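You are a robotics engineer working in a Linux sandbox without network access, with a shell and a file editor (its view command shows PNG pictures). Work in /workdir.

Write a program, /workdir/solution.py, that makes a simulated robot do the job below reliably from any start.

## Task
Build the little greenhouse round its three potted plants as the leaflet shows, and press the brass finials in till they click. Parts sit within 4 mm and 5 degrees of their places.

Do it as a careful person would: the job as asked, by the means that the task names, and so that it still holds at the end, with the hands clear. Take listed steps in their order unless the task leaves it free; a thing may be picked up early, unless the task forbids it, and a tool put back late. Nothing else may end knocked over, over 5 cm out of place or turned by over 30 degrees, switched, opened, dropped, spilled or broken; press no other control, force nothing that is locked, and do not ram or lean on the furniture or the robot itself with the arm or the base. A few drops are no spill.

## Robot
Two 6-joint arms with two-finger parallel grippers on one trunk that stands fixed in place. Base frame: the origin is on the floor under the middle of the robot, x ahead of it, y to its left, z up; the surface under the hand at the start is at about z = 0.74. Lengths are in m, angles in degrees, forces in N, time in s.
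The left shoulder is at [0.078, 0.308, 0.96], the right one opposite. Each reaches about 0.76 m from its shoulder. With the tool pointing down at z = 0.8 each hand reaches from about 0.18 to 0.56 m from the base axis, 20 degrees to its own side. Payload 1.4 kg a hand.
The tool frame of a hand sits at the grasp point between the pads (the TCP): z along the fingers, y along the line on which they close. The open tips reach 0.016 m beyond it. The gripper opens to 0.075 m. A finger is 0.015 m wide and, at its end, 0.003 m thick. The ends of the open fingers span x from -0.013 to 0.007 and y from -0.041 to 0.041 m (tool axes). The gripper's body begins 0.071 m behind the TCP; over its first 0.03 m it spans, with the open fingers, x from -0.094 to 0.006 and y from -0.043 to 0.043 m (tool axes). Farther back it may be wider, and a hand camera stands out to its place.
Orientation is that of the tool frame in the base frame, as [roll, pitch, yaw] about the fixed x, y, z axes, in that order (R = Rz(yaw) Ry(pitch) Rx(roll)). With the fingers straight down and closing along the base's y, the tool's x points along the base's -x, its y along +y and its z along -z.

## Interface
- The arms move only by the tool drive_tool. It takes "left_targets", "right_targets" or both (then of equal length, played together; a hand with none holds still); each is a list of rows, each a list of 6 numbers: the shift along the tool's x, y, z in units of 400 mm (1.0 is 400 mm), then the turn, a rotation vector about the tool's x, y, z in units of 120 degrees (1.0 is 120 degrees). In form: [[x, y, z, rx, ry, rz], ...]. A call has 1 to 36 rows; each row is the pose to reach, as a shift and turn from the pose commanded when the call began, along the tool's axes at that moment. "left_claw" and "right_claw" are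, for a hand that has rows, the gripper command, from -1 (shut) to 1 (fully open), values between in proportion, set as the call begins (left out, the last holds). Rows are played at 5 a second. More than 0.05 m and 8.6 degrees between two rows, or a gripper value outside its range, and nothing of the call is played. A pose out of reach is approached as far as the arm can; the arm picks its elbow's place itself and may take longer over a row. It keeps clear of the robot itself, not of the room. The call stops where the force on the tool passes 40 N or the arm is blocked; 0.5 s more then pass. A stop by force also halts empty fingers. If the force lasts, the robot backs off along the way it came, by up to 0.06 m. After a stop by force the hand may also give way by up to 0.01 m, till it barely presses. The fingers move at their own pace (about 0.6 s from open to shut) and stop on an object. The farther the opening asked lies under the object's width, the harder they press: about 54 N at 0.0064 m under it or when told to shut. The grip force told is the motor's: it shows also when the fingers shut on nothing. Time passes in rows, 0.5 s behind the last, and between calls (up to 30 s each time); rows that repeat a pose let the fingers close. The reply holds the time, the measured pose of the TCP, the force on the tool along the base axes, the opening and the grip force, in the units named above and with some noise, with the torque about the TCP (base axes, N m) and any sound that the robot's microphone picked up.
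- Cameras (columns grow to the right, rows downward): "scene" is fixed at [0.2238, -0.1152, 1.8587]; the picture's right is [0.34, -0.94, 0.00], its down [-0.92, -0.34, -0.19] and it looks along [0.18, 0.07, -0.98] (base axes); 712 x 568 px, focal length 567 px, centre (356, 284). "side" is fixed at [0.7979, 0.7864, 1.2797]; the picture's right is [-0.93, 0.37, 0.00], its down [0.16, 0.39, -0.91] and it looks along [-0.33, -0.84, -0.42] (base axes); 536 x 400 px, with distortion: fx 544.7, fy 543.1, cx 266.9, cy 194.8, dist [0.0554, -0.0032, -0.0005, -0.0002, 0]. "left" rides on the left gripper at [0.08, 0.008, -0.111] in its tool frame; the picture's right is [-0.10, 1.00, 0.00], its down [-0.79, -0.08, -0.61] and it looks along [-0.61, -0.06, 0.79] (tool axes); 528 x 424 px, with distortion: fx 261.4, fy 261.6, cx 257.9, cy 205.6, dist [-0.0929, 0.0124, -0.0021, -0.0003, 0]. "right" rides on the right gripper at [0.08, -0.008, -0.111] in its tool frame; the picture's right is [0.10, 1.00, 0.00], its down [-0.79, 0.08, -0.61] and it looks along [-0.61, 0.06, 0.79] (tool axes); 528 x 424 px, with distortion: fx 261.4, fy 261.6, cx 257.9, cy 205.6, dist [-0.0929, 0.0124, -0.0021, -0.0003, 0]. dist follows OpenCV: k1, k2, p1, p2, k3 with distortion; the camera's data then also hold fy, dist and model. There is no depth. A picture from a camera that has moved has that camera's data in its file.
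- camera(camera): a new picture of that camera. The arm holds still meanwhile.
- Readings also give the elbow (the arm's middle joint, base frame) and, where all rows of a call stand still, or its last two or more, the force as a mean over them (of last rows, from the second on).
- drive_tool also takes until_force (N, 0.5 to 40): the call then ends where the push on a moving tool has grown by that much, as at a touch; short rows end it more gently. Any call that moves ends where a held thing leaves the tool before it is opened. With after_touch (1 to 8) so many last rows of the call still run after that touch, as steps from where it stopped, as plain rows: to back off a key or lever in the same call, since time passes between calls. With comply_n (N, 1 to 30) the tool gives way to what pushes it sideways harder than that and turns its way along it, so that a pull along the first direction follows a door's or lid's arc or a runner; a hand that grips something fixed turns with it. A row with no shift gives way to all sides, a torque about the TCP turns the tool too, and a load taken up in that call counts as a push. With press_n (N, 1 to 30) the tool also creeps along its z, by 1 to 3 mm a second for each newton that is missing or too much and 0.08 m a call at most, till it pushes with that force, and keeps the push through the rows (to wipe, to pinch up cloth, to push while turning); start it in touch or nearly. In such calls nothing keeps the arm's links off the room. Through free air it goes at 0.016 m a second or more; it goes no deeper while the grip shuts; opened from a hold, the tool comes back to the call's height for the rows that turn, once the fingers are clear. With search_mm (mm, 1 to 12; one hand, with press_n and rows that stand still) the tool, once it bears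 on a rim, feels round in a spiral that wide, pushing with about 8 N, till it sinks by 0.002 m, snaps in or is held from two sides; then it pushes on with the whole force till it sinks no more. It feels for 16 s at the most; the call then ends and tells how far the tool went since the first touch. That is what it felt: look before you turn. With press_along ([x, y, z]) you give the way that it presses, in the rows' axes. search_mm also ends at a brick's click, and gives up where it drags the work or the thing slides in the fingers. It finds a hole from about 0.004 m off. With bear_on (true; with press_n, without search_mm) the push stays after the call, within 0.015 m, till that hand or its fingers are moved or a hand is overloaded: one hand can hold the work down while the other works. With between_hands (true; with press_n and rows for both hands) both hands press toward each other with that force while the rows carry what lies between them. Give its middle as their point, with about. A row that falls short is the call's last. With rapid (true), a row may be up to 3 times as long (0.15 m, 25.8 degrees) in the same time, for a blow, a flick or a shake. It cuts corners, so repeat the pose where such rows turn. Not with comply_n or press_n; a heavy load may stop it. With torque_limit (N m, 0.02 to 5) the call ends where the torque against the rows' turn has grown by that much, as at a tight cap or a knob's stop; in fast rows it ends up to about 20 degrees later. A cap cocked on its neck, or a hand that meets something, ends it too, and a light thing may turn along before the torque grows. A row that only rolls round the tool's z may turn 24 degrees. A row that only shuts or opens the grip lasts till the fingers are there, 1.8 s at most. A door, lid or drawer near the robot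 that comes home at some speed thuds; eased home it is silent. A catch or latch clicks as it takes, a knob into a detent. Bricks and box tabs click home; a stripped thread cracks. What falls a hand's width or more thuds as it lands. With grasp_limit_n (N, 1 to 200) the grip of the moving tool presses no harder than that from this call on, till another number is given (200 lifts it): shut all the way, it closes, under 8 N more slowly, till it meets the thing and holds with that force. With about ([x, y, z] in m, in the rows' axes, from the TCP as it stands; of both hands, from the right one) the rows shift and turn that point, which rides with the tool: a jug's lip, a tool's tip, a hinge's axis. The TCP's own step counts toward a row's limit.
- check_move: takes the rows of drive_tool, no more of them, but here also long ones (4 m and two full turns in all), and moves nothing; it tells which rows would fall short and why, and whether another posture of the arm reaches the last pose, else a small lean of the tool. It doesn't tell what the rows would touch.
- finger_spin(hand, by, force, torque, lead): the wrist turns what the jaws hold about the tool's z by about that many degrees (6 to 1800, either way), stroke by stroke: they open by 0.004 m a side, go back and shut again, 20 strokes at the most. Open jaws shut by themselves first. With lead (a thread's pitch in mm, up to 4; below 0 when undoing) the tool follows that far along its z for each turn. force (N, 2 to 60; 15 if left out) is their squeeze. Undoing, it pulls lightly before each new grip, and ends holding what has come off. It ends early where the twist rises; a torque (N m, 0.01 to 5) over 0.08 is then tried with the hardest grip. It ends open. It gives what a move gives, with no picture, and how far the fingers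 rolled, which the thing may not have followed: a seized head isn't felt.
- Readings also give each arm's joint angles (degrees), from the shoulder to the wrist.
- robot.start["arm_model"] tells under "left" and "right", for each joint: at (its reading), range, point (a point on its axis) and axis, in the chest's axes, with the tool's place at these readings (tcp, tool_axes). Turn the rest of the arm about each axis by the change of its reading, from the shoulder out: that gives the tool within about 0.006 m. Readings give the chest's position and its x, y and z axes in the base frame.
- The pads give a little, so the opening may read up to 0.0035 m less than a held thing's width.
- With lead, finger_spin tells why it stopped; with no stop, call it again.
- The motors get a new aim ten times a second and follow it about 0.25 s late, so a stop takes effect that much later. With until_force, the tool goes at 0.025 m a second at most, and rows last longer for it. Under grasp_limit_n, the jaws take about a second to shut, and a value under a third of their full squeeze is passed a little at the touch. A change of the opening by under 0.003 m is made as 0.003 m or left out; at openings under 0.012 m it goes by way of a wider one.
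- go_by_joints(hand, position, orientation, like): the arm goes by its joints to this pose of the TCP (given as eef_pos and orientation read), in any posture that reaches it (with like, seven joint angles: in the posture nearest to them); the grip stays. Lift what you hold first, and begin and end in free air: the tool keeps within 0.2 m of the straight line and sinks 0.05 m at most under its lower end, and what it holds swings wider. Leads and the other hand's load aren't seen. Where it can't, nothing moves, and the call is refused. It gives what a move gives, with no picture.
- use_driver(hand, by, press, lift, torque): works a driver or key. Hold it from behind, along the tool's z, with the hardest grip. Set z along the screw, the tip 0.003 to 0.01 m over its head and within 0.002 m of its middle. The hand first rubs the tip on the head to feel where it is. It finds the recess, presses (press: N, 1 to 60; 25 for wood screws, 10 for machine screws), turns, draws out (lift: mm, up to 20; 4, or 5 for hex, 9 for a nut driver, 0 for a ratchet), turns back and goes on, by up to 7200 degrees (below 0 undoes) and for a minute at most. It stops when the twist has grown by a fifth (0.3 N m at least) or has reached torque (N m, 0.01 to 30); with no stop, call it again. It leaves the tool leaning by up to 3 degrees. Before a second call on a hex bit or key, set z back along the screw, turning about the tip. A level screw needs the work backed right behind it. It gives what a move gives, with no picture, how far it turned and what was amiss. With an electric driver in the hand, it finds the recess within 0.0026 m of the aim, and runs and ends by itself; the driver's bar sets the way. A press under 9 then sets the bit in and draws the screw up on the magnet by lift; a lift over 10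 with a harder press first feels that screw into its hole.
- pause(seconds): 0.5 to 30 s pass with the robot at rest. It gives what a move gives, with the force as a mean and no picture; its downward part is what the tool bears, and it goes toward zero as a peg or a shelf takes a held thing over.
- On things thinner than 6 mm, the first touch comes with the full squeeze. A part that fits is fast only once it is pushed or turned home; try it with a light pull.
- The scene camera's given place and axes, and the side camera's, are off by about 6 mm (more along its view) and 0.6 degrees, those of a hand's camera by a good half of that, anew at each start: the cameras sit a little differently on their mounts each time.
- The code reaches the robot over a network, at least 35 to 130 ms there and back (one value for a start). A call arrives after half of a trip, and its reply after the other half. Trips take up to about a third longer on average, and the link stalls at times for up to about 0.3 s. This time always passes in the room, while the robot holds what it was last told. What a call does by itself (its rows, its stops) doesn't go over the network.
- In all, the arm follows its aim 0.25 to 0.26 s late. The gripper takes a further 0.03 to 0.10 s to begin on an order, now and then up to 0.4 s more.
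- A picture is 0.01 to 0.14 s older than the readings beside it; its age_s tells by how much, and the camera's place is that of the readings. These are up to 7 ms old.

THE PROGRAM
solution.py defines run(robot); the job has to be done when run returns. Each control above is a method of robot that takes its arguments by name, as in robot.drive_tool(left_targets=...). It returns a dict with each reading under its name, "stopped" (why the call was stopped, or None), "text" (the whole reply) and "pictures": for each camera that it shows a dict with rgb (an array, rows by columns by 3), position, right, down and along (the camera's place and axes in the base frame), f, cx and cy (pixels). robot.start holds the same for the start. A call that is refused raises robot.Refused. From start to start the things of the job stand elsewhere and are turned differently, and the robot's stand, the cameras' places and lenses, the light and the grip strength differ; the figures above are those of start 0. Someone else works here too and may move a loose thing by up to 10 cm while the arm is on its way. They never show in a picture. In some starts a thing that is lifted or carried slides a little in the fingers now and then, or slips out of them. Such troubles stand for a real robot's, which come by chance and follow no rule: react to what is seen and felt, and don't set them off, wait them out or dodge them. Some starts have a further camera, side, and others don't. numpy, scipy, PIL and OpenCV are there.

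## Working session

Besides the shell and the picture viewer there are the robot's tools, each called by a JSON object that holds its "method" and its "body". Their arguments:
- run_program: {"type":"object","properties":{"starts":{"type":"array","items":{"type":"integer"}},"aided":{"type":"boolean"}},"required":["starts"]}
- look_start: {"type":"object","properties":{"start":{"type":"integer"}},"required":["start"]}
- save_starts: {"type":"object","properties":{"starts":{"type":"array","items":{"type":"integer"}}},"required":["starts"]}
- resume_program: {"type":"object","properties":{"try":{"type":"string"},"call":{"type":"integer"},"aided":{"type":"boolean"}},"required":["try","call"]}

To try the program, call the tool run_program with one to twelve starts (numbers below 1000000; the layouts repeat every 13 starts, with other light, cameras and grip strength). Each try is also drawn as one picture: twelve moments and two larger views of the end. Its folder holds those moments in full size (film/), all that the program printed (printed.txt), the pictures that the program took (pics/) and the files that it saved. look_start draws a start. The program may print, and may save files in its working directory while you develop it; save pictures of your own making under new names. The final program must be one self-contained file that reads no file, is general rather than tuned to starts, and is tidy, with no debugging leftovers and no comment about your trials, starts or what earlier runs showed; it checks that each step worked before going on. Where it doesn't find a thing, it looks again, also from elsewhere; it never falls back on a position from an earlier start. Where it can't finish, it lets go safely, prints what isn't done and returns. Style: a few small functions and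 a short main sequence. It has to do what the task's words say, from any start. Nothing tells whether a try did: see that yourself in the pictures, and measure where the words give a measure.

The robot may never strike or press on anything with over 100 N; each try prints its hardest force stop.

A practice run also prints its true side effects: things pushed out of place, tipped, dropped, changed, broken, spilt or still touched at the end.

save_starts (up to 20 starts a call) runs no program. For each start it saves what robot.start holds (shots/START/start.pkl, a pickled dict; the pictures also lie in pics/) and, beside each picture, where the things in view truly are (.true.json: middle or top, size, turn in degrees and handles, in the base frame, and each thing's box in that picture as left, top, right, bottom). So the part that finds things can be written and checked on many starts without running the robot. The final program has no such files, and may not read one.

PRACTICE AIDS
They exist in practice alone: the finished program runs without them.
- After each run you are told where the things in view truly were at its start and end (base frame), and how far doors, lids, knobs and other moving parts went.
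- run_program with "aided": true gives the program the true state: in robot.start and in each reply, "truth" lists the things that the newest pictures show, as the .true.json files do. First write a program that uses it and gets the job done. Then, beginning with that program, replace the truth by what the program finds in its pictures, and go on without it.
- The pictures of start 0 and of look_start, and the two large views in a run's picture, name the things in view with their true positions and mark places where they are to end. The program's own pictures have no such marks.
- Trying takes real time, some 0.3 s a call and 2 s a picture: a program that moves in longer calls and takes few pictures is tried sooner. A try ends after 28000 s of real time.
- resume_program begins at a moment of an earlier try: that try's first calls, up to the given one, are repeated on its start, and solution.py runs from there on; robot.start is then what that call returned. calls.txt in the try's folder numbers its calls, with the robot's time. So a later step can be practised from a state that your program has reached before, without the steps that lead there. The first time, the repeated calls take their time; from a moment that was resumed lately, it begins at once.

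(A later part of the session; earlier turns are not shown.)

View /tmp/a.jpg

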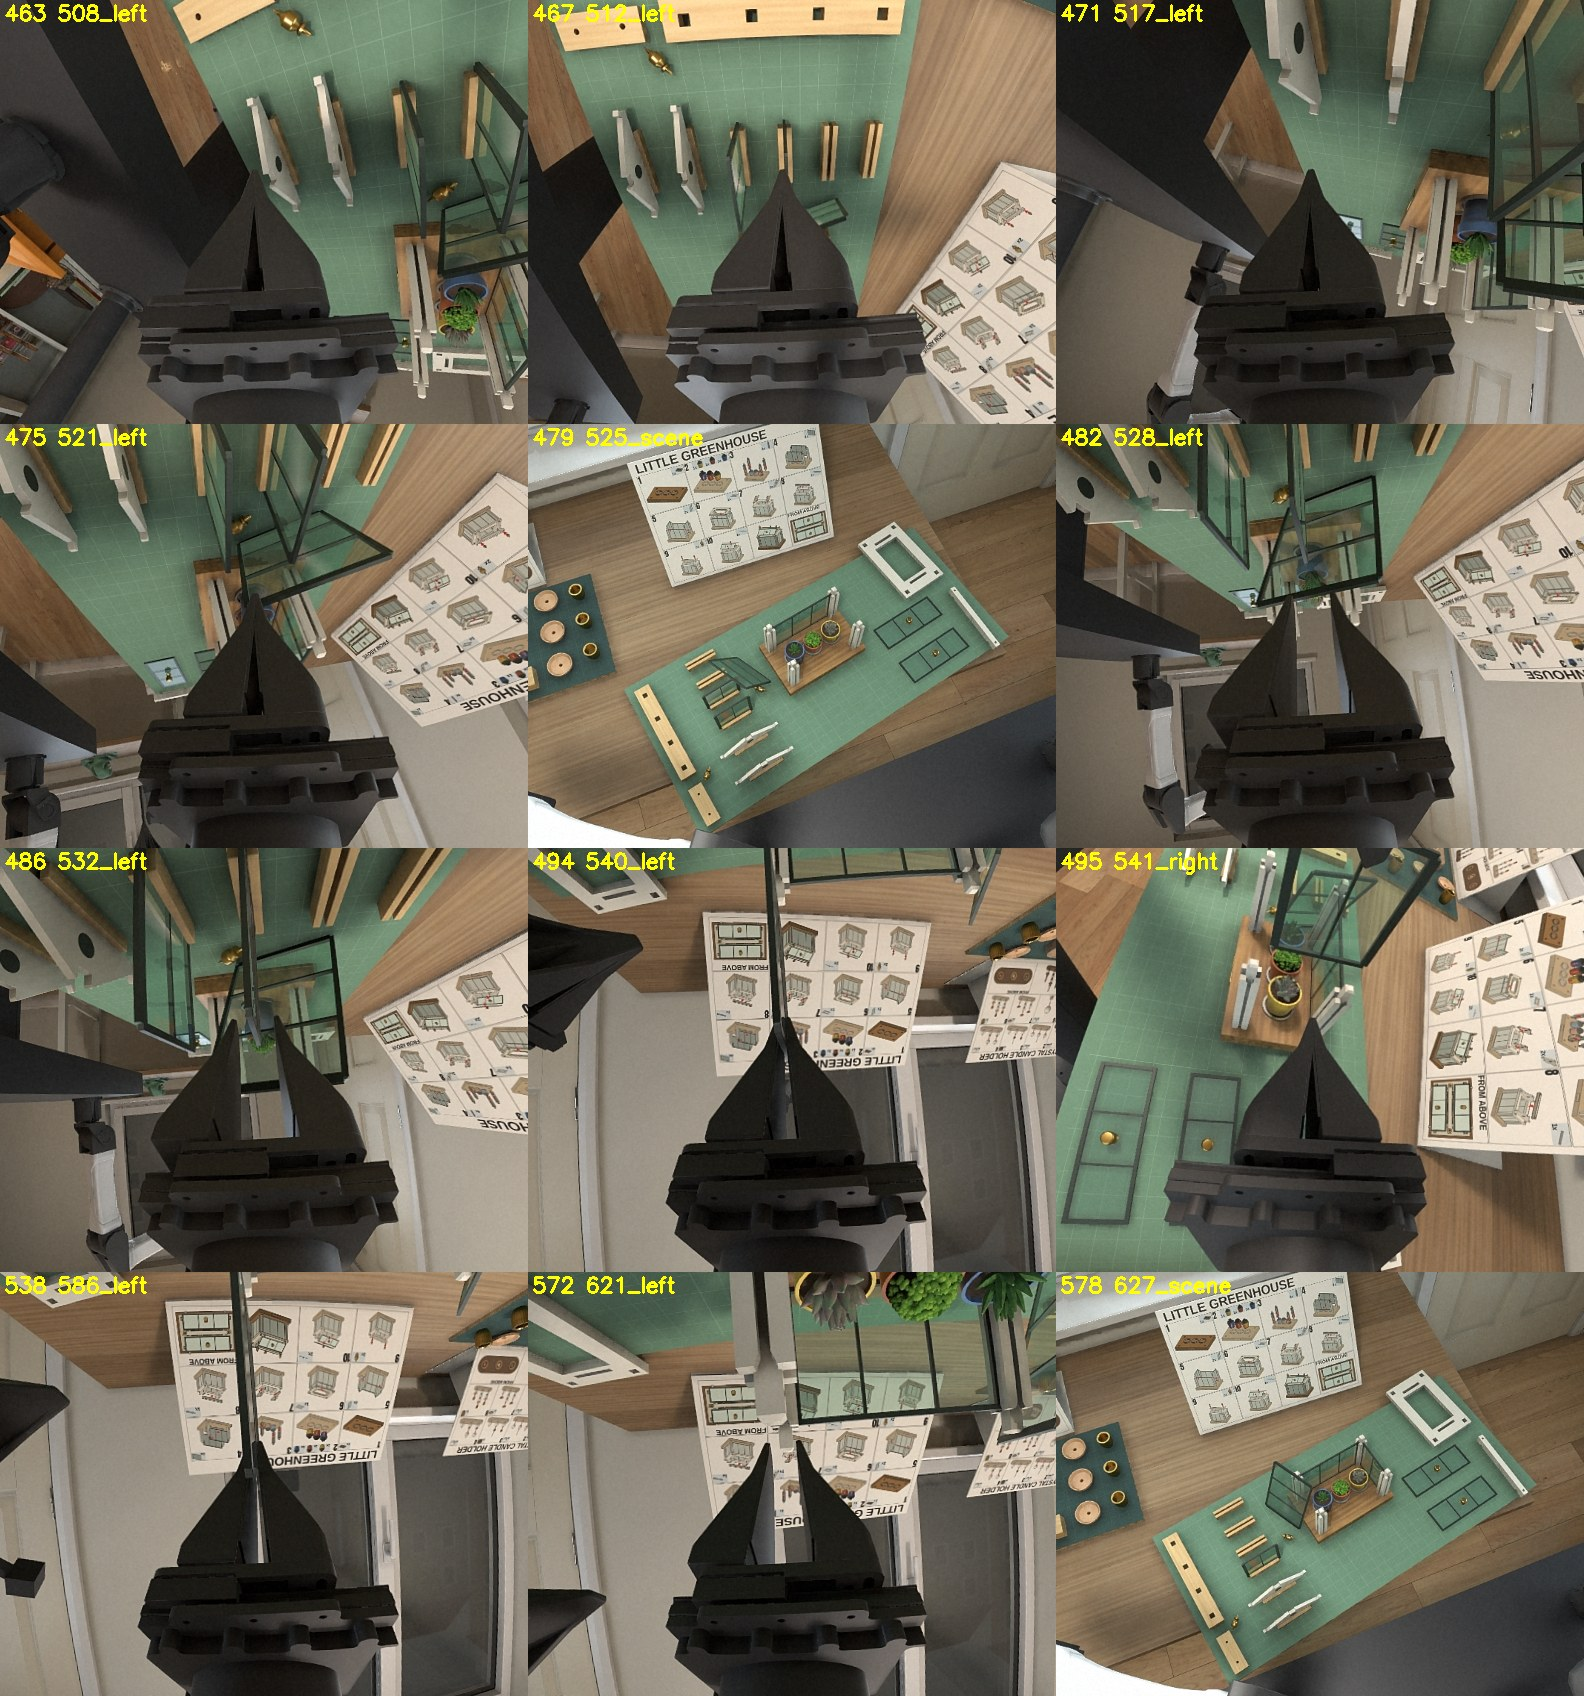

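```bash
cd /workdir; cat src/c_shapes.py src/e_shop.py
```

```text
# ---------------------------------------------------------------- the kit: measures in mm, about the middle of the base on the mat

SQUARE, ROUND = rectangle(-1, 1, -1, 1), circle(0, 0, 1, 24)
BOTH = (-1, 1)
CORNERS = [(46 * a, 80 * b) for a in BOTH for b in BOTH]
UPRIGHT, FLAT = np.eye(3), turn(Y, 90)
MAT_TOP, TABLE_DEPTH, ROOF_PITCH = 0.749, 0.009, 31.8


def mat_shape():
    outline = rectangle(-215, 145, -400, 400)
    racks = [block(10, 365, 220, 34, 0, 17, "wood"), block(-162.5, 365, 81, 30, 0, 9, "wood")]
    racks += [block(x + 4.95 * s, 225, 6, 70, 0, 16, "wood") for x in (110, 58, 6, -46) for s in BOTH]
    racks += [block(x + 6.35 * s, 225, 6, 80, 0, 10, "wood") for x in (-105, -165) for s in BOTH]
    return Shape([slab(outline, -0.1, 0, "mat"), slab(outline, -9, -0.1, "wood")] + racks)


def margin(points):
    """How far points in the frame of the mat lie within its edge."""
    return (mm(180, 400) - np.abs(points[..., :2] - mm(-35, 0))).min(-1)


def base_shape():
    holes = [block(x, y, 9, 9, 21, 21.05, "hole") for x, y in CORNERS]
    rings = [slab(circle(0, y, radius, 24), low, high, material) for y in (-48, 0, 48)
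             for radius, low, high, material in ((21.6, 21, 22.6, "grey"), (16.5, 22.6, 22.65, "wood"))]
    return Shape([block(0, 0, 132, 200, 0, 21, "wood")] + holes + rings)


def pot_shape(colour, plant):
    return Shape(turned([(0, 15), (38, 21.2)], colour, ROUND) + [slab(ROUND * 18.7, 38, 38.05, "hole")]
                 + turned([(38, 15), (50, 18), (59, 9)], plant, circle(0, 0, 1, 8)))


def post_shape():
    quarters = [block(5.35 * a, 5.35 * b, 7.3, 7.3, 16, 115.7, "white") for a in BOTH for b in BOTH]
    tenons = [(0, 3.2), (2, 4.6), (16, 4.6)], [(115.7, 4.6), (130, 4.6), (132, 3.2)]
    return Shape(quarters + [block(0, 0, 9.2, 9.2, 16, 115.7, "hole")] + [s for t in tenons for s in turned(t, "white", SQUARE)])


def pane_shape(width, mullions):
    sides = [block(0, s * (width - 6.4) / 2, 2.6, 6.4, 0, 99, "frame") for s in BOTH]
    rails = [block(0, 0, 2.6, width - 12.8, z, z + 4, "frame") for z in (0, 95)]
    return Shape(sides + rails + [block(0, y, 2.6, 2, 4, 95, "frame") for y in mullions] + [block(0, 0, 2.4, width, 0, 99, "glass")])


def eaves_shape():
    bars = [block(46 * s, 0, 24, 184, 0, 12, "white") for s in BOTH] + [block(0, 73.5 * s, 68, 37, 0, 12, "white") for s in BOTH]
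    holes = [block(x, y, 10, 10, -0.05, 12.05, "hole") for x, y in CORNERS]
    return Shape(bars + holes + [block(0, 66 * s, 51, 6.2, 12, 12.05, "hole") for s in BOTH])


def gable_shape():
    solids = [block(0, 0, 6, 48, 0, 10, "white"), block(0, 0, 6, 13.6, 10, 44, "white"), slab(circle(0, 27, 7.5), -3.05, 3.05, "frame", 0)]
    for s in BOTH:
        solids += [slab([(6.8 * s, 10), (61.5 * s, 10), (61.5 * s, 19.7), (6.8 * s, 53.6)], -3, 3, "white", 0),
                   block(0, 64.75 * s, 6, 6.5, 10, 24.6, "white")]
    return Shape(solids)


def ridge_shape():
    ends = [block(0, 77.5 * s, 12, 15, 0, 4, "white") for s in BOTH] + [block(0, 76 * s, 4.6, 4.6, 18, 18.05, "hole") for s in BOTH]
    return Shape([block(0, 0, 12, 170, 4, 18, "white"), block(0, 0, 12, 124, 0, 4, "white")] + ends)


def finial_shape():
    return Shape(turned([(0, 1.5), (1, 1.9), (8, 1.9), (8, 5.4), (9.5, 5.4), (11, 3), (15, 6), (23, 6), (27, 1.9), (34, 0.6)], "brass"))


def roof_shape():
    frame = [block(0, 78 * s, 58, 4, 0, 2.8, "frame") for s in BOTH] + [block(27 * s, 0, 4, 152, 0, 2.8, "frame") for s in BOTH]
    frame += [block(0, 26 * s, 50, 2, 0, 2.8, "frame") for s in BOTH]
    return Shape(frame + turned([(2.8, 4), (9, 4), (9, 6.1), (18, 6.1)], "brass") + [block(0, 0, 58, 160, 0, 2.6, "glass")])


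def surroundings():
    """The table, the leaning leaflet and the things beside the mat, as far as the arms have to keep off them."""
    leaflet = slab([(155, -9), (450, -9), (450, 260), (330, 260)], -400, 340, "paper", 1)
    neighbours = [slab(rectangle(-20, 500, 425, 900), -9, 45, "glass"), slab(rectangle(-20, 500, 530, 900), -9, 215, "glass")]
    return Shape([slab(rectangle(-260, 500, -408, 1200), -45, -9, "table"), leaflet] + neighbours)


TRUNK = Shape([slab(rectangle(-120, 158, -435, 435), 770, 868, "clutter"), block(0, 0, 150, 150, 0, 1700, "clutter")]
              + [slab(circle(60, 300 * s, 55, 8), 860, 1000, "clutter") for s in BOTH])


class Kind:
    """A sort of part: its shape, how many turns about its z leave it as it is, the points by which it meets its place,
    its pinches (point, closing axis, width, how far the tips go past the point, cost), and the attitudes in which it can lie."""

    def __init__(self, shape, turns, feet, pinches, rests, spacing=9, drops=(0,), leeway=0.7, force=5, slots=(), spread=18):
        self.rests, self.leeway, self.force, self.slots, self.spread = rests, leeway / 1000, force, slots, spread / 1000
        self.shape, self.turns = shape, pose(R=turn(Z, np.arange(turns) * 360 / turns))
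        self.feet, self.pinches, self.drops = mm(*feet), pinches, mm(*drops)
        steps = [np.linspace(a, b, int((b - a) * 1000 / spacing) + 2) for a, b in zip(shape.low, shape.high)]
        grid = np.array(list(itertools.product(*steps)))
        points = np.vstack([grid[shape.distance(grid) < 0.0005], shape.corners[::max(1, len(shape.corners) // 40)]])
        self.balls = np.c_[points, np.full(len(points), 0.002)]


def pane_kind(width, mullions):
    top = [((0, y, z), X, 3, 8, (y / 40) ** 2 + (z - 88) / 12) for y in np.arange(0, width / 2 - 10, 12) for z in (88, 95, 99)]
    side = [((0, width / 2 - 9, z), X, 3, 8, 1) for z in (30, 55, 80)]
    return Kind(pane_shape(width, mullions), 2, [(0, s * width / 2, 0) for s in BOTH], top + side, [FLAT], 14, (0, 9, 18), force=4, slots=(0.1,))


POTS = {"blue": "aloe", "red": "moss", "yellow": "houseleek"}
KINDS = {colour: Kind(pot_shape(colour, plant), 24, [(0, 0, 0)], [((0, 0, 33), Y, 41, 9, 0)], [UPRIGHT, turn(Y, 81)], leeway=1.2, force=2)
         for colour, plant in POTS.items()}
KINDS.update(
    post=Kind(post_shape(), 4, [(0, 0, 0)], [((0, 0, z), Y, 18, bite, abs(z - 80) / 70 + (13 - bite) / 5)
                                             for z in (35, 55, 75, 92, 106) for bite in (13, 8)], [FLAT], force=9),
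    wide=pane_kind(150, (-25, 25)),
    narrow=pane_kind(82, (0,)),
    eaves=Kind(eaves_shape(), 2, [(x, y, 0) for x, y in CORNERS],
               [((46, y, 7), X, 24, 5, abs(y) / 50) for y in (-36, -18, 0, 18, 36)]
               + [((x, 73.5, 7), Y, 37, 5, 0.4 + abs(x) / 50) for x in (-15, 0, 15)], [UPRIGHT], 12),
    gable=Kind(gable_shape(), 2, [(0, 24 * s, 0) for s in BOTH],
               [((0, y, z), X, 6, 9, y / 30) for y, z in ((0, 32), (12, 38), (26, 31), (45, 21))] + [((0, 0, 2), Y, 48, 3, 1)],
               [FLAT], leeway=0.4),
    ridge=Kind(ridge_shape(), 2, [(0, 66 * s, 0) for s in BOTH],
               [((0, y, 11), X, 12, 7, y / 45) for y in (0, 20, 45, 72)] + [((0, 25, 9), Z, 18, 5, 1)], [UPRIGHT, FLAT], leeway=0.5),
    finial=Kind(finial_shape(), 24, [(0, 0, 0)], [((0, 0, 19), Y, 12, 4, 0), ((0, 0, 0), Y, 4, 3.5, 4), ((0, 0, 17), Z, 34, 4, 12)],
                [FLAT], drops=(2,), leeway=0.4, force=0, spread=12),
    roof=Kind(roof_shape(), 2, [(29 * a, 66 * b, 0) for a in BOTH for b in BOTH],
              [((0, 0, 14), turn(Z, a) @ X, 12, 6, 0) for a in range(0, 180, 15)]
              + [((x, 71, 1.4), Z, 3, 8, 1.5) for x in (-12, 12)] + [((20, y, 1.4), Z, 3, 8, 1) for y in (-50, 50)], [UPRIGHT], 14, force=2))


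def roof_place(side):
    slope = turn(Y, side * ROOF_PITCH)
    return pose(mm(61.2 * side, 0, 143) - slope @ mm(29 * side, 0, 0), slope)


# The leaflet's steps in order: what goes where, and how far above its place a part comes free.
STEPS = [("red", pose(mm(0, 0, 21)), 4), ("blue", pose(mm(0, 48, 21)), 4), ("yellow", pose(mm(0, -48, 21)), 4)]
STEPS += [("post", pose(mm(x, y, 5)), 16) for x, y in ((46, -80), (-46, -80), (46, 80), (-46, 80))]
STEPS += [("wide", pose(mm(46 * s, 0, 21)), 116) for s in (1, -1)]
STEPS += [("narrow", pose(mm(0, 80 * s, 21), turn(Z, 90)), 116) for s in BOTH]
STEPS += [("eaves", pose(mm(0, 0, 121)), 16)]
STEPS += [("gable", pose(mm(0, 66 * s, 123), turn(Z, 90)), 10) for s in BOTH]
STEPS += [("ridge", pose(mm(0, 0, 163)), 14)]
STEPS += [("finial", pose(mm(0, 76 * s, 173)), 8) for s in BOTH]
STEPS += [("roof", roof_place(s), 8) for s in (1, -1)]

RACKED = [("post", mm(x, 365, 1)) for x in (-80, -20, 40, 100)]
RACKED += [(kind, mm(x, 225, 0)) for kind, xs in (("wide", (110, 58)), ("narrow", (6, -46)), ("gable", (-105, -165))) for x in xs]
LOOSE = ["eaves", "ridge", "roof", "roof", "red", "blue", "yellow", "finial", "finial"]

# ---------------------------------------------------------------- the hand and arm: what they hide and what they may touch

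# Sections of a finger along the tool's z: its extent in x, and its inner and outer face beyond half the opening.
FINGER = np.array([[16, -5.3, 5.2, 0, 2.7], [6, -14.5, 5.2, -0.1, 4.2], [-6, -25.8, 5.2, 0.5, 6.5], [-18, -36.5, 5.2, 1.2, 9.8],
                   [-30, -48.5, 5.2, 2, 15.3], [-42, -67, 5.2, 2.7, 20.4], [-52, -86, 5.2, 3.3, 24.1], [-62, -90, 5.2, 3.5, 27]])
OPEN, PADS, TIP = 0.075, mm((0, 0, 10)), mm((0, 0, 16))


def finger_balls():
    rows = []
    for z, count in ((14.6, 3), (8, 4), (0, 4), (-8, 5), (-18, 5), (-29, 5), (-41, 5), (-53, 6)):
        low, high, inner, outer = (np.interp(-z, -FINGER[:, 0], column) for column in FINGER.T[1:])
        radius = (outer - inner) / 2
        rows += [(x, inner + radius, z, radius) for x in np.linspace(low + radius, high - radius, count)]
    return np.array(rows) / 1000


FINGER_BALLS = finger_balls()
PALM_BALLS = np.array([(x, y, -76, 14) for x in (-81, -56, -32, -7) for y in (-34, -11, 11, 34)]
                      + [(-44, 0, z, 34) for z in (-110, -140)] + [(x, 0, -121, 10) for x in (5, 25, 45, 65)] + [(86, 0, -119, 21)]) / 1000
LINK_BALLS = {1: mm((0, 0, 130, 50), (0, 0, 200, 50), (0, 0, 264, 55)),
              2: mm((60, 0, 60, 48), (120, 0, 60, 42), (180, 0, 60, 42), (245, 0, 60, 45)),
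              3: mm((40, 0, 45, 38), (74, 0, 50, 38), (74, 0, 0, 38))}


def finger_shape(side):
    sections = [np.insert(rectangle(low, high, side * inner, side * outer), 2, z, 1) for z, low, high, inner, outer in FINGER]
    return Shape([(a, b, "finger") for a, b in zip(sections, sections[1:])])


FINGERS = [finger_shape(s) for s in BOTH]
PALM = Shape([block(-44, 0, 102, 96, -92, -60, "clutter"), slab(circle(-44, 0, 34, 8), -170, -92, "clutter"),
              block(30, 0, 90, 16, -129, -115, "clutter"), block(87, 0, 30, 40, -137, -116, "clutter")])
LINKS = {1: Shape([block(0, 0, 80, 90, 0, 300, "clutter")]), 2: Shape([block(125, 0, 320, 76, 20, 100, "clutter")]),
         3: Shape([block(55, 0, 110, 72, -36, 86, "clutter")])}
MOUNTS = {"left": pose(mm(80, 8, -111), rot(np.radians([-28.4, -31.35, 91.8]))),
          "right": pose(mm(80, -8, -111), rot(np.radians([-30.5, -27.7, 81.15])))}


def carried(T, balls):
    centres = apply(T, balls[..., :3])
    return np.concatenate([centres, np.broadcast_to(balls[..., 3:], centres.shape[:-1] + (1,))], -1)


def hand_balls(T, opening):
    """Balls (x, y, z, radius) that fill the hand at each of the tool poses."""
    finger = FINGER_BALLS + np.asarray(opening)[..., None, None] * (0, 0.5, 0, 0)
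    return np.concatenate([carried(T, finger), carried(T, finger * (1, -1, 1, 1)), carried(T, PALM_BALLS)], -2)


def hand_bodies(opening=OPEN):
    palm = Body("hand", PALM)
    return [palm] + [Body("finger", shape, palm, pose(s * opening / 2 * Y)) for s, shape in zip(BOTH, FINGERS)]


def clearance(balls, bodies, enough=0.03):
    """For each set of balls (sets x balls x 4), the least distance to the bodies, up to what is enough."""
    flat = balls.reshape(-1, 4)
    gaps = np.full(len(flat), enough)
    reach = flat[:, 3] + enough
    for body in bodies:
        T, shape = body.pose, body.shape
        middle, half = apply(T, shape.middle)[0], np.abs(T[:3, :3]) @ (shape.high - shape.middle)
        near = np.flatnonzero(np.abs(flat[:, 2] - middle[2]) < half[2] + reach)
        for axis in (1, 0):
            near = near[np.abs(flat[near, axis] - middle[axis]) < half[axis] + reach[near]]
        for some in np.array_split(near, len(near) // 20000 + 1) if len(near) else ():
            gaps[some] = np.minimum(gaps[some], shape.distance(apply(inv(T), flat[some, :3])) - flat[some, 3])
    return gaps.reshape(balls.shape[:-1]).min(-1)


# ---------------------------------------------------------------- the workplace: what is where, looking at it, and getting about in it

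STANDOFF, BRASSY = 0.035, 0.27


class Trouble(Exception):
    """A step did not work as planned; the caller looks again and tries anew."""


class GivingUp(Exception):
    """There is no use in trying on."""


def sliding(millimetres):
    """The doubt about the base or the mat when it may have slid so far."""
    return doubt((millimetres, millimetres, 0.02), (0.01, 0.01, 0.5 * millimetres))


class Part(Body):
    def __init__(self, name, parent, local, unsure):
        super().__init__(name, KINDS[name].shape)
        self.kind, self.home, self.width, self.inspected = KINDS[name], None, 0.0, False
        self.shown = self.due = self.plain = 0.0  # share of its edges in the last look, their number, and the share from overhead
        self.put(parent, local, unsure)

    def middle(self):
        return apply(self.pose, self.shape.middle)[0]

    def feet(self):
        return apply(self.local, self.kind.feet)

    @property
    def tiny(self):
        """True for a finial that lies about. It is told by its colour, not by its edges."""
        return self.name == "finial" and self.parent.name == "mat"

    def slip(self, millimetres, degrees):
        """The doubt that comes of sliding between the pads, along a rack, or about on what the part stands on."""
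        if self.parent.name == "mat" and self.name not in LOOSE and self.local[2, 2] > 0.98:
            return doubt(millimetres * np.array([0.15, 1, 0.15]), degrees * np.array([0.15, 0.4, 0.15]))
        square, pivot = (Y, 0 * Z) if self.parent.name == "hand" else (Z, apply(self.local, self.shape.middle)[0])
        carry = adjoint(inv(self.local) @ pose(pivot))
        return carry @ doubt(millimetres * (1 - square), degrees * square) @ carry.T

    def turn_over(self):
        """Suppose the part to be the other way up."""
        self.put(self.parent, self.local @ pose(2 * self.shape.middle, turn(X, 180)), doubt(1.5, 2))
        self.inspected = False

    def unsettle(self, millimetres, degrees):
        self.doubt = self.doubt + self.slip(millimetres, degrees) + doubt(millimetres / 4, degrees / 4)


class Shop:
    def __init__(self, robot):
        self.robot, self.random = robot, np.random.default_rng(0)
        self.arms = [Arm(self, hand) for hand in HANDS]
        for arm in self.arms:
            arm.read(robot.start)
            arm.lens = View(robot.start["pictures"][arm.hand], arm.eye)
< truncated lines 283-316 >
....base.doubt = self.base.doubt + sliding(millimetres)
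        for part in self.parts:
            if part.parent is self.base:
                part.doubt = part.doubt + doubt((0.4, 0.4, 0.1), 0.2)

    def other(self, arm):
        return self.arms[arm is self.arms[0]]

    def holder(self):
        return next((arm for arm in self.arms if arm.held), None)

    def standing(self, but=None):
        """All that is not carried."""
        return [self.mat, self.base, self.room, self.trunk] + [p for p in self.parts if p.hangs_on(self.mat) and p is not but]

    def obstacles(self, arm):
        other = self.other(arm)
        return self.standing() + other.bodies + [other.held] * bool(other.held)

    def everything(self):
        return [self.mat, self.base, self.room, self.trunk] + self.parts + self.arms[0].bodies + self.arms[1].bodies

    def picture(self, camera):
        return self.call("camera", camera=camera)["pictures"][camera]

    def view(self, arm):
        return View(self.picture(arm.hand), arm.eye)

    def look(self, arms, wanted=None):
        """Take pictures from these hands, and fit the hands and the parts in sight to them. True if the wanted part shows."""
        views = [self.view(arm) for arm in arms]
        if not (wanted and wanted.tiny):
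            self.fit(arms, views, wanted)
            return bool(wanted) and wanted.shown > 0.4
        self.fit(arms, views, None)
        wanted.shown, local, unsure = by_colour(self, wanted, views[0], 0.015)
        if wanted.shown > BRASSY:
            wanted.put(self.mat, local, unsure)
        return wanted.shown > BRASSY

    def fit(self, arms, views, wanted):
        scene, movers = self.everything(), [arm for arm in self.arms if arm in arms or (wanted and arm.held is wanted)]
        slopes = [arm.errors.slopes(arm.q, arm.strain) for arm in movers]
        for arm, H in zip(movers, slopes):
            arm.body.doubt = H @ arm.errors.cov @ H.T + doubt(0.1, 0.02)
        loose, built = ([root] + [p for p in self.parts if p.parent is root and p is not wanted and not p.tiny] for root in (self.mat, self.base))
        shaken = self.base.doubt[0, 0] > 0.001 ** 2
        for arm, view in zip(arms, views):
            rough_fit(arm.body, outlines([view], loose + built * (not shaken), scene, 8))
        if shaken:
            rough_fit(self.base, outlines(views, built, scene, 6))
        for arm, view in zip(arms, views):
            fine_fit([arm.body] + [self.base] * bool(shaken), outlines([view], loose + built, scene, 8), (5.0, 3.0))
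        if shaken:
            refind(self.base, built, views, scene, sliding(6))
        for arm, view in zip(arms, views):
            if support(outlines([view], loose + built, scene, 8)) < 0.25:
                arm.body.local, view.lost = arm.body.expected, True
        if wanted:
            self.make_out(wanted, views, scene)
        for reaches, spacing in (((3.0,), 6), ((2.0, 1.5), 4)):
            lines = outlines([v for v in views if not v.lost], loose + built, scene, 1.5 * spacing)
            lines += outlines(views, [wanted] * bool(wanted), scene, 0.6 * spacing)
            parts = [p for p in self.parts if any(o.body is p for o in lines)]
            left = fine_fit([arm.body for arm in movers] + parts + [self.base], lines, reaches)
        self.base.put(self.mat, self.base.local, left[-6:, -6:] + sliding(0.1))
        blocks = [left[i:i + 6, i:i + 6] for i in range(0, len(left), 6)]
        for part in self.parts:
            own = [o for o in lines if o.body is part]
            part.shown, part.due = support(own), sum(o.worth.sum() for o in own)
        for part, rest in zip(parts, blocks[len(movers):]):
            part.put(part.parent, *((part.local, rest + doubt(0.2, 0.2)) if part.shown > 0.35 else (part.expected, part.doubt)))
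        for arm, H, rest in zip(movers, slopes, blocks):
            arm.errors.learn(H, arm.body.doubt, rest, twist_of(inv(arm.body.expected) @ arm.body.local))
            arm.update()

    def make_out(self, part, views, scene):
        """Get a part near its pose in the pictures. It may have slid or swung, and one that lies may be the other way round."""
        middle, unsure, tries = apply(part.local, part.shape.middle)[0], part.doubt, []
        lies, sight = part.parent is self.mat and abs(part.local[2, 2]) < 0.5, unit(views[0].eye.pose[:3, 3] - part.middle())
        starts = [part.local]
        if lies and part.name == "post" and abs(sight @ part.pose[:3, 2]) < 0.7:
            starts.append(pose(middle, turn(Z, 180)) @ pose(-middle) @ part.local)
        stages = [(0, 1, starts), (1, 0.72, starts)]
        if part.parent is self.base:
            starts += [pose(drop * Z) @ part.local for drop in part.kind.drops[1:]]
            part.doubt, lines = doubt(0.6, 0.5), outlines(views, [part], scene, 3)
            fine_fit([part], lines, (3.0, 2.0))
            tries.append((support(lines) + 0.15 * (support(lines) > 0.45), starts[0], part.local, part.doubt))
        if part.parent.name == "hand":
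            down = -part.parent.pose[2, :3] * (1, 0, 1)
            stages.append((2, 0.45, [pose(way * down, turn(Y, angle)) @ part.local for way in (0, 0.012) for angle in (0, -18, 18, -40, 40)][1:]))
        for stage, enough, some in stages:
            for start in some if max([t[0] for t in tries], default=0) <= enough else ():
                part.put(part.parent, start)
                part.doubt = unsure + bool(stage) * part.slip(6, 7)
                for unknown in [part.slip(6, 7) + doubt(0.1, 0.1)] * bool(stage) + [unsure + doubt(1.0, 0.7)]:
                    rough_fit(part, outlines(views, [part], scene, 3), unknown)
                for reach in (4.0, 2.5):
                    lines = outlines(views, [part], scene, 3)
                    fine_fit([part], lines, (reach,))
                tries.append((support(lines) - 0.06 * stage, start, part.local, part.doubt))
        _, part.expected, part.local, part.doubt = max(tries, key=lambda t: t[0])

    def insight(self, arm, part, free):
        """What a look from an arm would tell of some bodies, going by the edges near the feet of a held part."""
        feet, H = apply(part.pose, part.kind.feet), 0
        near = [b for b in [self.base] + self.parts if b.shape.distance(apply(inv(b.pose), feet)).min() < 0.04]
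        for o in outlines([arm.lens], near, self.everything(), 6):
            J = np.einsum("ni,nij->nj", o.normal, o.motion(free))
            away = norm(apply(o.body.pose, o.points)[:, None] - feet).min(1)
            H = H + J.T @ (J * (o.worth * o.sure / (1 + (away / 0.03) ** 2))[:, None])
        return H

    def blur(self, arm, T, ways):
        """For each set of joint angles of the other arm, the doubt that a look would leave about the feet of a part held at a pose."""
        part, watcher, blurs = arm.held, self.other(arm), []
        arm.show(arm.ik(T))
        free, feet = [arm.body, part, watcher.body], apply(part.pose, part.kind.feet)
        known = np.linalg.inv(block_diag(doubt(3, 1), part.slip(3, 4) + doubt(1, 1), doubt(3, 1))) + self.insight(arm, part, free)
        J = np.concatenate([shifts(body.pose, feet) for body in free[:2]], 2) * np.array([1, 1, 0.4])[:, None]
        for q in ways:
            watcher.show(q)
            left = np.linalg.inv(known + self.insight(watcher, part, free))[:12, :12]
            blurs.append(np.sqrt(np.einsum("nij,jk,nik->n", J, left, J).mean()))
        for each in self.arms:
            each.show(each.q)
        return np.array(blurs)

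    def gaps(self, arm, q, opening, bodies):
        """How far the arm and its load keep from the bodies, at each set of joint angles."""
        balls, own = arm.balls(q, opening)
        if arm.held:
            balls = np.concatenate([balls, carried(arm.frames(q)[-1] @ arm.held.local, arm.held.kind.balls)], -2)
        own = np.minimum(own + 0.02, clearance(balls, [self.trunk]) + 0.01)
        return np.minimum(clearance(balls, [body for body in bodies if body is not self.trunk]), own)

    def kept_upright(self, arm, ways):
        """These ways with more corners, each turned so that the held pot stands upright there."""
        inner = np.concatenate([np.linspace(ways[:, k], ways[:, k + 1], n + 1, axis=1)[:, 1:] for k, n in enumerate((1, 5, 1))], 1)[:, :-1]
        T = arm.frames(inner)[-1] @ arm.held.local
        inner = arm.ik(pose(T[..., :3, 3], rot(np.cross(T[..., :3, 2], Z)) @ T[..., :3, :3]) @ inv(arm.held.local))
        ways = np.concatenate([ways[:, :1], inner, ways[:, -1:]], 1)
        halfway = arm.frames((ways[:, 1:] + ways[:, :-1]) / 2)[-1] @ arm.held.local
        return ways[np.all(arm.room(inner) > 2, 1) & np.all(halfway[..., 2, 2] > 0.93, 1)]

    def route(self, arm, goal, opening):
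        """Corners of a clear way to the goal: straight if possible, else the shortest among some random raised ones."""
        bodies, start = self.obstacles(arm), arm.q
        ends = self.gaps(arm, np.array([start, goal]), opening, bodies)
        upright = arm.held and arm.held.name in POTS and (arm.frames(np.array([start, goal]))[-1] @ arm.held.local)[:, 2, 2].min() > 0.95
        lift = np.array([0, -1, 0.1, 0.9, 0, 0])
        for spread in (0, 0.05, 0.12, 0.2, 0.12, 0.2, 0.3, 0.2, 0.3, 0.45, 0.45):
            count = 80 if spread else 1
            shares = self.random.uniform((0, 0.7), (0.3, 1), (count, 2))[..., None]
            vias = start + shares * (goal - start) + spread * self.random.normal(size=(count, 2, 6))
            vias += (0.35 + spread) * bool(spread) * self.random.uniform(size=(count, 2, 1)) * lift
            vias = np.clip(vias, np.minimum(LOW + 0.12, np.minimum(start, goal)), np.maximum(HIGH - 0.12, np.maximum(start, goal)))
            ways = np.concatenate([np.broadcast_to(start, (count, 1, 6)), vias, np.broadcast_to(goal, (count, 1, 6))], 1)
            ways = self.kept_upright(arm, ways) if upright else ways
            ways = ways[np.argsort(norm(np.diff(ways, axis=1) * (1, 1, 1, 0.6, 0.5, 0.3)).sum(1))]
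            for some in (ways[i:i + 8] for i in range(0, len(ways), 8)):
                counts = [14] + [26 // (ways.shape[1] - 3)] * (ways.shape[1] - 3) + [14]
                q = np.concatenate([np.linspace(some[:, k], some[:, k + 1], n, axis=1) for k, n in enumerate(counts)], 1)
                tips = fk(arm.hand, q)[..., :3, 3]
                gone, ahead = tips - tips[:, :1], tips - tips[:, -1:]
                needed = np.minimum(ends[0] + 0.2 * norm(gone), ends[1] + 0.2 * norm(ahead)) - 0.003
                lowest = np.minimum(tips[:, :1, 2] + 0.5 * norm(gone[..., :2]), tips[:, -1:, 2] + 0.5 * norm(ahead[..., :2])) - 0.01
                clear = np.all((tips[..., 2] > np.minimum(lowest, MAT_TOP + 0.09)) & (q[..., 1] > min(start[1], goal[1], 0) - 0.2), 1)
                clear &= tips[..., 2].max(1) < tips[:, (0, -1), 2].max(1, initial=1.0) + 0.2
                clear[clear] = np.all(self.gaps(arm, q[clear], opening, bodies) >= np.minimum(needed[clear], 0.022), 1) if clear.any() else False
                if clear.any():
                    return some[clear.argmax()]
        return None

    def draw_off(self, arm):
        """Move a hand a little backward or upward, by the way with the most room."""
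        T = arm.body.pose
        ways = np.array([unit(k * Z - (1 - k) * T[:3, 2] + 1e-6) for k in (0.5, 0.75, 0.25, 1, 0)])
        q = arm.ik(pose(ways[:, None] * STANDOFF * np.array([0.2, 0.45, 0.7, 1])[:, None]) @ T)
        gaps = self.gaps(arm, q, arm.opening, self.obstacles(arm))
        way = ways[(gaps.min(1) + 0.1 * gaps.mean(1) + 0.002 * np.minimum(arm.room(q).min(1) - 2, 0)).argmax()]
        arm.line(pose(STANDOFF * way) @ T, 0.007)

    def go(self, arm, goal, opening=None, alone=False):
        """Bring an arm to these joint angles, with the other one out of the way if need be."""
        other, width = self.other(arm), max(arm.opening, opening or 0)
        movable = not (alone or other.held)
        if movable and self.gaps(arm, goal[None], width, other.bodies)[0] < 0.025:
            self.park(other)
        if self.gaps(arm, arm.q[None], width, self.obstacles(arm))[0] < 0.008:
            self.draw_off(arm)
        corners = self.route(arm, goal, width)
        if corners is None and movable:
            self.park(other)
            corners = self.route(arm, goal, width)
        if corners is None:
            self.draw_off(arm)
            corners = self.route(arm, goal, width)
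        if corners is None or not arm.travel(corners, opening):
            arm.shunned.append(arm.frames(goal)[-1])
            raise Trouble(f"no clear way for the {arm.hand} arm")

    def resting(self, arm):
        return np.radians([55 * SIDE[arm.hand], 0, -5, 75, 0, 0])

    def park(self, arm):
        if norm(arm.q - self.resting(arm)) > 0.15:
            self.go(arm, self.resting(arm), alone=True)

    def clear_away(self):
        """Park both arms, the one with more room first."""
        for arm in sorted(self.arms, key=lambda a: -SIDE[a.hand] * a.body.pose[1, 3]):
            self.park(arm)

    def watch(self, arm, points, keep_off=(), near=0.2, steep=0.6, judge=None):
        """Bring an arm's camera to where it sees the points best, clear of the given bodies. A judge may add costs of its own."""
        count, middle = 15000, points.mean(0)
        back = turn(Z, self.random.uniform(0, 360, count)) @ turn(Y, self.random.uniform(5, 80, count)) @ Z
        side = unit(np.cross(Z, back))
        aimed = np.stack([side, np.cross(-back, side), -back], -1) @ turn(Z, self.random.uniform(-180, 180, count)) @ turn(X, -19)
        q = np.vstack([arm.q, arm.ik(pose(middle + back * self.random.uniform(near, near + 0.18, (count, 1)), aimed) @ inv(arm.eye.local))])
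        q = q[((arm.room(q) > 6) & (np.abs(q[:, 4]) < 1.1)) | (np.arange(len(q)) == 0)][:1000]
        balls, own = arm.balls(q, 0.0)
        clear = (own > 0.01) & (clearance(balls, self.standing() + list(keep_off), 0.04) > 0.03)
        if not clear.any():
            return False
        q = q[clear]
        tools = arm.frames(q)[-1]
        eyes = tools @ arm.eye.local
        seen = apply(inv(eyes), points)
        framed = (np.abs(seen[..., 0]) < 0.75 * seen[..., 2]) & (np.abs(seen[..., 1] + 0.38 * seen[..., 2]) < 0.32 * seen[..., 2])
        costs = 6 * norm(seen).mean(1) + 4 * (1 - framed.mean(1)) + 0.25 * norm(q - arm.q) + 0.4 * (norm(q - arm.q) > 0) + 2 * arm.qualms(tools)
        costs += 1.5 * (unit(eyes[:, :3, 3] - middle)[:, 2] - steep) ** 2
        best = np.argsort(costs)[:60]
        for i in best:
            rays = points - eyes[i, :3, 3]
            costs[i] += 4 * np.mean(cast(self.standing() + list(keep_off), eyes[i, :3, 3], unit(rays))[0] < norm(rays) - 0.02)
        best = best[np.argsort(costs[best])[:24]]
        goal = q[best[(costs[best] + (judge(q[best]) if judge else 0)).argmin()]]
        if norm(goal - arm.q) > 0:
            self.go(arm, goal, 0.0)
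        return True
```

```bash
cd /workdir; for d in runs/0[234]*; do grep -h "slipped out\|does not show at its place\|does not show in the hand" $d/printed.txt 2>/dev/null | sed -E 's/^\[[0-9]+\] //' | sort | uniq -c | sed "s|^|${d#runs/} |"; done | cut -c1-120 | tail -60; ls -d runs/0[234]* | wc -l; sed -n 56,100p src/e_shop.py; grep -n "slipped" -B12 -A6 src/d_arm.py | head -70
```

```text
023_start0       2 Trying again: the wide has slipped out.
023_start2       1 Trying again: the red has slipped out.
023_start2       3 Trying again: the roof has slipped out.
023_start4       4 Trying again: the red has slipped out.
026_start4       1 Trying again: the yellow has slipped out.
029_start13       1 A setback: the finial does not show in the hand.
029_start13       1 A setback: the wide does not show in the hand.
029_start15       2 A setback: the wide does not show in the hand.
029_start15       1 A setback: the wide has slipped out.
031_start26       1 A setback: the wide has slipped out.
031_start27       1 A setback: the finial has slipped out.
032_start42       1 A setback: the wide has slipped out.
032_start51      16 A setback: the wide has slipped out.
037_start20       1 A setback: the finial does not show in the hand.
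038_start21       3 A setback: the finial does not show at its place.
038_start38       1 A setback: the blue has slipped out.
038_start41       1 A setback: the eaves has slipped out.
041_start62       1 A setback: the finial does not show in the hand.
041_start62       1 A setback: the finial has slipped out.
042_start55       1 A setback: the finial does not show at its place.
042_start55       1 A setback: the finial does not show in the hand.
042_start65       1 A setback: the finial does not show at its place.
043_start67       1 A setback: the ridge has slipped out.
044_start94       1 A setback: the wide has slipped out.
92
class Shop:
    def __init__(self, robot):
        self.robot, self.random = robot, np.random.default_rng(0)
        self.arms = [Arm(self, hand) for hand in HANDS]
        for arm in self.arms:
            arm.read(robot.start)
            arm.lens = View(robot.start["pictures"][arm.hand], arm.eye)
        self.mat, self.trunk = Body("mat", mat_shape()), Body("trunk", TRUNK)
        self.base, self.room = Body("base", base_shape(), self.mat), Body("room", surroundings())
        self.base.doubt = sliding(0.5)
        self.parts, self.mirages, self.leads, self.given_up, self.heard, self.overhead = [], [], [], [], "", None
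        self.berths = [(name, self.mat, pose(place)) for name, place in RACKED]

    def call(self, control, **arguments):
        try:
            reply = getattr(self.robot, control)(**arguments)
        except self.robot.Refused as reason:
            raise Trouble(f"the robot refuses: {reason}") from None
        for arm in self.arms if control != "camera" else ():
            arm.read(reply)
        self.heard += str(reply.get("heard") or "")
        return reply

    def forget(self, part):
        """Give a part up as lost, and note where to look for it first. What is given up twice at one spot is a mirage."""
        self.parts.remove(part)
        spot = apply(inv(self.mat.pose), part.middle())[0]
        self.mirages += [spot] * (part.parent is self.mat)
        self.leads.append(spot * (1, 1, 0))
        for arm in self.arms:
            arm.held = None if arm.held is part else arm.held

    def check_holds(self):
        for arm in self.arms:
            if (part := arm.held) and arm.opening < max(part.width - 0.005, 0.0009):
                self.forget(part)
                raise Trouble(f"the {part.name} has slipped out")

    def jolt(self, millimetres):
        """Allow for the base having slid on the mat, and the parts on it having shifted in their play."""
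        self.base.doubt = self.base.doubt + sliding(millimetres)
        for part in self.parts:
            if part.parent is self.base:
                part.doubt = part.doubt + doubt((0.4, 0.4, 0.1), 0.2)
```

```bash
cd /workdir; grep -n "^def support" -A14 src/b_vis.py; grep -n "^def outlines" -A45 src/b_vis.py; grep -n "^class Outline" -A62 src/b_vis.py; cat src/i_main.py
```

```text
262:def support(lines):
263-    """The share of some outlines that the pictures bear out."""
264-    for o in lines:
265-        o.measure(2.0)
266-    good = sum(o.worth @ ((np.abs(o.misses()) < o.leeway) & o.found) for o in lines)
267-    return good / (sum(o.worth.sum() for o in lines) + 2)
268-
269-
270-def outlines(views, bodies, scene, spacing=4.0):
271-    found = [Outline(view, body, scene, spacing) for view in views for body in bodies]
272-    return [o for o in found if len(o.points) > 2]
273-
274-
275-def rough_fit(body, lines, unsure=None):
276-    """Try poses on a grid within the body's doubt, along the motions that show most, and keep the best."""
270:def outlines(views, bodies, scene, spacing=4.0):
271-    found = [Outline(view, body, scene, spacing) for view in views for body in bodies]
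272-    return [o for o in found if len(o.points) > 2]
273-
274-
275-def rough_fit(body, lines, unsure=None):
276-    """Try poses on a grid within the body's doubt, along the motions that show most, and keep the best."""
277-    if not lines:
278-        return
279-    root = np.linalg.cholesky(body.doubt if unsure is None else unsure)
280-    motions = [o.motion([body]) @ root for o in lines]
281-    across = np.vstack([np.einsum("ni,nij->nj", o.normal, m) * np.sqrt(o.worth)[:, None] for o, m in zip(lines, motions)])
282-    _, spread, modes = np.linalg.svd(across / np.sqrt(sum(o.worth.sum() for o in lines)), full_matrices=False)
283-    every = 1 + sum(len(o.points) for o in lines) // 250
284-    some, best = [(o.thinned(every), m[::every]) for o, m in zip(lines, motions)], np.zeros((1, 6))
285-    for group, width, most, keep in (((0, 1, 2), 3.0, 11, 40), ((0, 1, 2), 0.18, 2, 6), ((3, 4), 3.0, 8, 3), ((0, 1, 2), 0.5, 3, 1)):
286-        if max(group) < len(spread):
287-            steps = [np.linspace(-width, width, 2 * int(min(width * spread[k] / 0.7, most)) + 1) * (width * spread[k] > 0.7) for k in group]
288-            tries = (best[:, None] + np.stack(np.meshgrid(*steps), -1).reshape(-1, len(group)) @ modes[list(group)]).reshape(-1, 6)
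289-            score = sum(o.likeness(o.pixels()[:, None] + (m @ tries.T).transpose(0, 2, 1)).T @ o.worth for o, m in some)
290-            best = tries[np.argsort(score * (0.008 * (tries ** 2).sum(1) - 1))[:keep]]
291-    body.local = body.local @ nudge(root @ best[0])
292-
293-
294-def fine_fit(free, lines, reaches=(4.0, 3.0, 2.0)):
295-    """Robust least squares on the edges and the doubts; gives the covariance that is left."""
296-    prior = np.zeros((6 * len(free),) * 2)
297-    for i, body in enumerate(free):
298-        prior[6 * i:6 * i + 6, 6 * i:6 * i + 6] = np.linalg.inv(body.doubt)
299-    for reach in reaches:
300-        for o in lines:
301-            o.measure(reach)
302-        slopes = [np.einsum("ni,nij->nj", o.normal, o.motion(free)) for o in lines]
303-        for scale in (reach / 2, reach / 3, reach / 4):
304-            H, g = prior.copy(), -prior @ np.concatenate([twist_of(inv(b.expected) @ b.local) for b in free])
305-            for o, J in zip(lines, slopes):
306-                miss = o.misses()
307-                w = o.weight / (1 + (miss / scale) ** 2) * 1.5
308-                H += J.T @ (J * w[:, None])
309-                g += J.T @ (miss * w)
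310-            step = np.linalg.solve(H, g)
311-            for i, body in enumerate(free):
312-                body.local = body.local @ nudge(step[6 * i:6 * i + 6])
313-    return np.linalg.inv(H)
314-
315-
163:class Outline:
164-    """Points on the edges of a body that a view should show, with the change of tone expected across them."""
165-
166-    def __init__(self, view, body, scene, spacing=4.0):
167-        self.view, self.body = view, body
168-        T, origin, edges = body.pose, view.eye.pose[:3, 3], body.shape.edges
169-        ends = apply(T, edges)
170-        span = ends[:, 1] - ends[:, 0]
171-        part = np.clip(((origin - ends[:, 0]) * span).sum(1) / np.maximum((span * span).sum(1), 1e-12), 0, 1)
172-        distance = np.linalg.norm(ends[:, 0] + part[:, None] * span - origin, axis=1)
173-        count = np.minimum(np.linalg.norm(span, axis=1) / distance * view.focal[0] / spacing + 0.75, 120).astype(int)
174-        edge = np.repeat(np.arange(len(edges)), count)
175-        along = (np.arange(len(edge)) - np.repeat(np.cumsum(count) - count, count) + 0.5) / count[edge]
176-        points = ends[edge, 0] + along[:, None] * span[edge]
177-        uv = view.project(points)
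178-        tangent = view.project(points + span[edge] * (0.25 / count[edge])[:, None]) - uv
179-        length = np.linalg.norm(tangent, axis=1)
180-        keep = view.inside(uv) & (length > spacing / 20)
181-        points, uv = points[keep], uv[keep]
182-        normal = tangent[keep, ::-1] * (-1, 1) / length[keep, None]
183-        keep, change, sure = self.visible(points, uv, normal, scene) if len(uv) else (np.zeros(0, bool), np.zeros((0, 3)), np.zeros(0))
184-        self.points, self.normal = apply(inv(T), points[keep]), normal[keep]
185-        self.change, self.sure = change[keep], sure[keep]
186-        self.share = 1 / np.maximum(0.5 * (norm(uv[keep, None] - uv[keep]) < 0.9 * spacing).sum(1), 1)
187-        self.worth = self.sure * self.share
188-        self.leeway = np.clip(0.0006 * view.focal[0] / norm(points[keep] - origin), 1.2, 2.0)
189-
190-    def visible(self, points, uv, normal, scene):
191-        view, origin = self.view, self.view.eye.pose[:3, 3]
192-        distance = np.linalg.norm(points - origin, axis=1)
193-        rays = (points - origin) / distance[:, None]
194-        aside = view.rays(uv + normal) - view.rays(uv)
195-        both = np.vstack([rays - 0.25 * aside, rays + 0.25 * aside])
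196-        depth, material, facing = (a.reshape(2, len(uv), *a.shape[1:]) for a in cast(scene, origin, both))
197-        near = np.minimum(depth, 9) - distance
198-        off_plane = np.abs(near * (facing * rays).sum(2))
199-        own = (off_plane < 0.0017 * distance) & (np.abs(near) < 0.06 * distance)
200-        keep = own.any(0) & (own | (near > 0)).all(0)
201-        keep &= np.all(material < MATERIAL["clutter"], 0)
202-        alike = material[0] == material[1]
203-        keep &= ~alike | ((facing[0] * facing[1]).sum(1) < 0.8) | (off_plane.max(0) > 0.003)
204-        tone = TONES[material]
205-        tone[..., 0] += 0.13 * facing[..., 2]
206-        change = tone[1] - tone[0]
207-        size = np.linalg.norm(change, axis=1)
208-        sure = np.where(alike, 0.3, np.where(np.any(material >= MATERIAL["unknown"], 0), 0.5, 1)) * np.clip(size / 0.25, 0.1, 1)
209-        return keep, change / np.maximum(size, 1e-6)[:, None], sure
210-
211-    def thinned(self, every):
212-        few = copy.copy(self)
213-        for name in ("points", "normal", "change", "sure", "worth"):
214-            setattr(few, name, getattr(self, name)[::every])
215-        return few
216-
217-    def pixels(self):
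218-        return self.view.project(apply(self.body.pose, self.points))
219-
220-    def likeness(self, uv):
221-        """How much the picture looks like each edge at the pixels given for it (points x tries x 2)."""
222-        step = 1.5 * self.normal[:, None]
223-        change = sample(self.view.tones, uv + step) - sample(self.view.tones, uv - step)
224-        size = np.linalg.norm(change, axis=2)
225-        agree = np.maximum((change * self.change[:, None]).sum(2), 0)


def run(robot):
    shop = Shop(robot)
    try:
        survey(shop)
        build(shop)
    except (Trouble, GivingUp) as reason:
        print(f"Stopped: {reason}.")
    finally:
        stand_down(shop)
        left = [name for name, _, _ in open_steps(shop)]
        print(f"Not built in: {', '.join(left)}." if left else "The greenhouse is built.")
```

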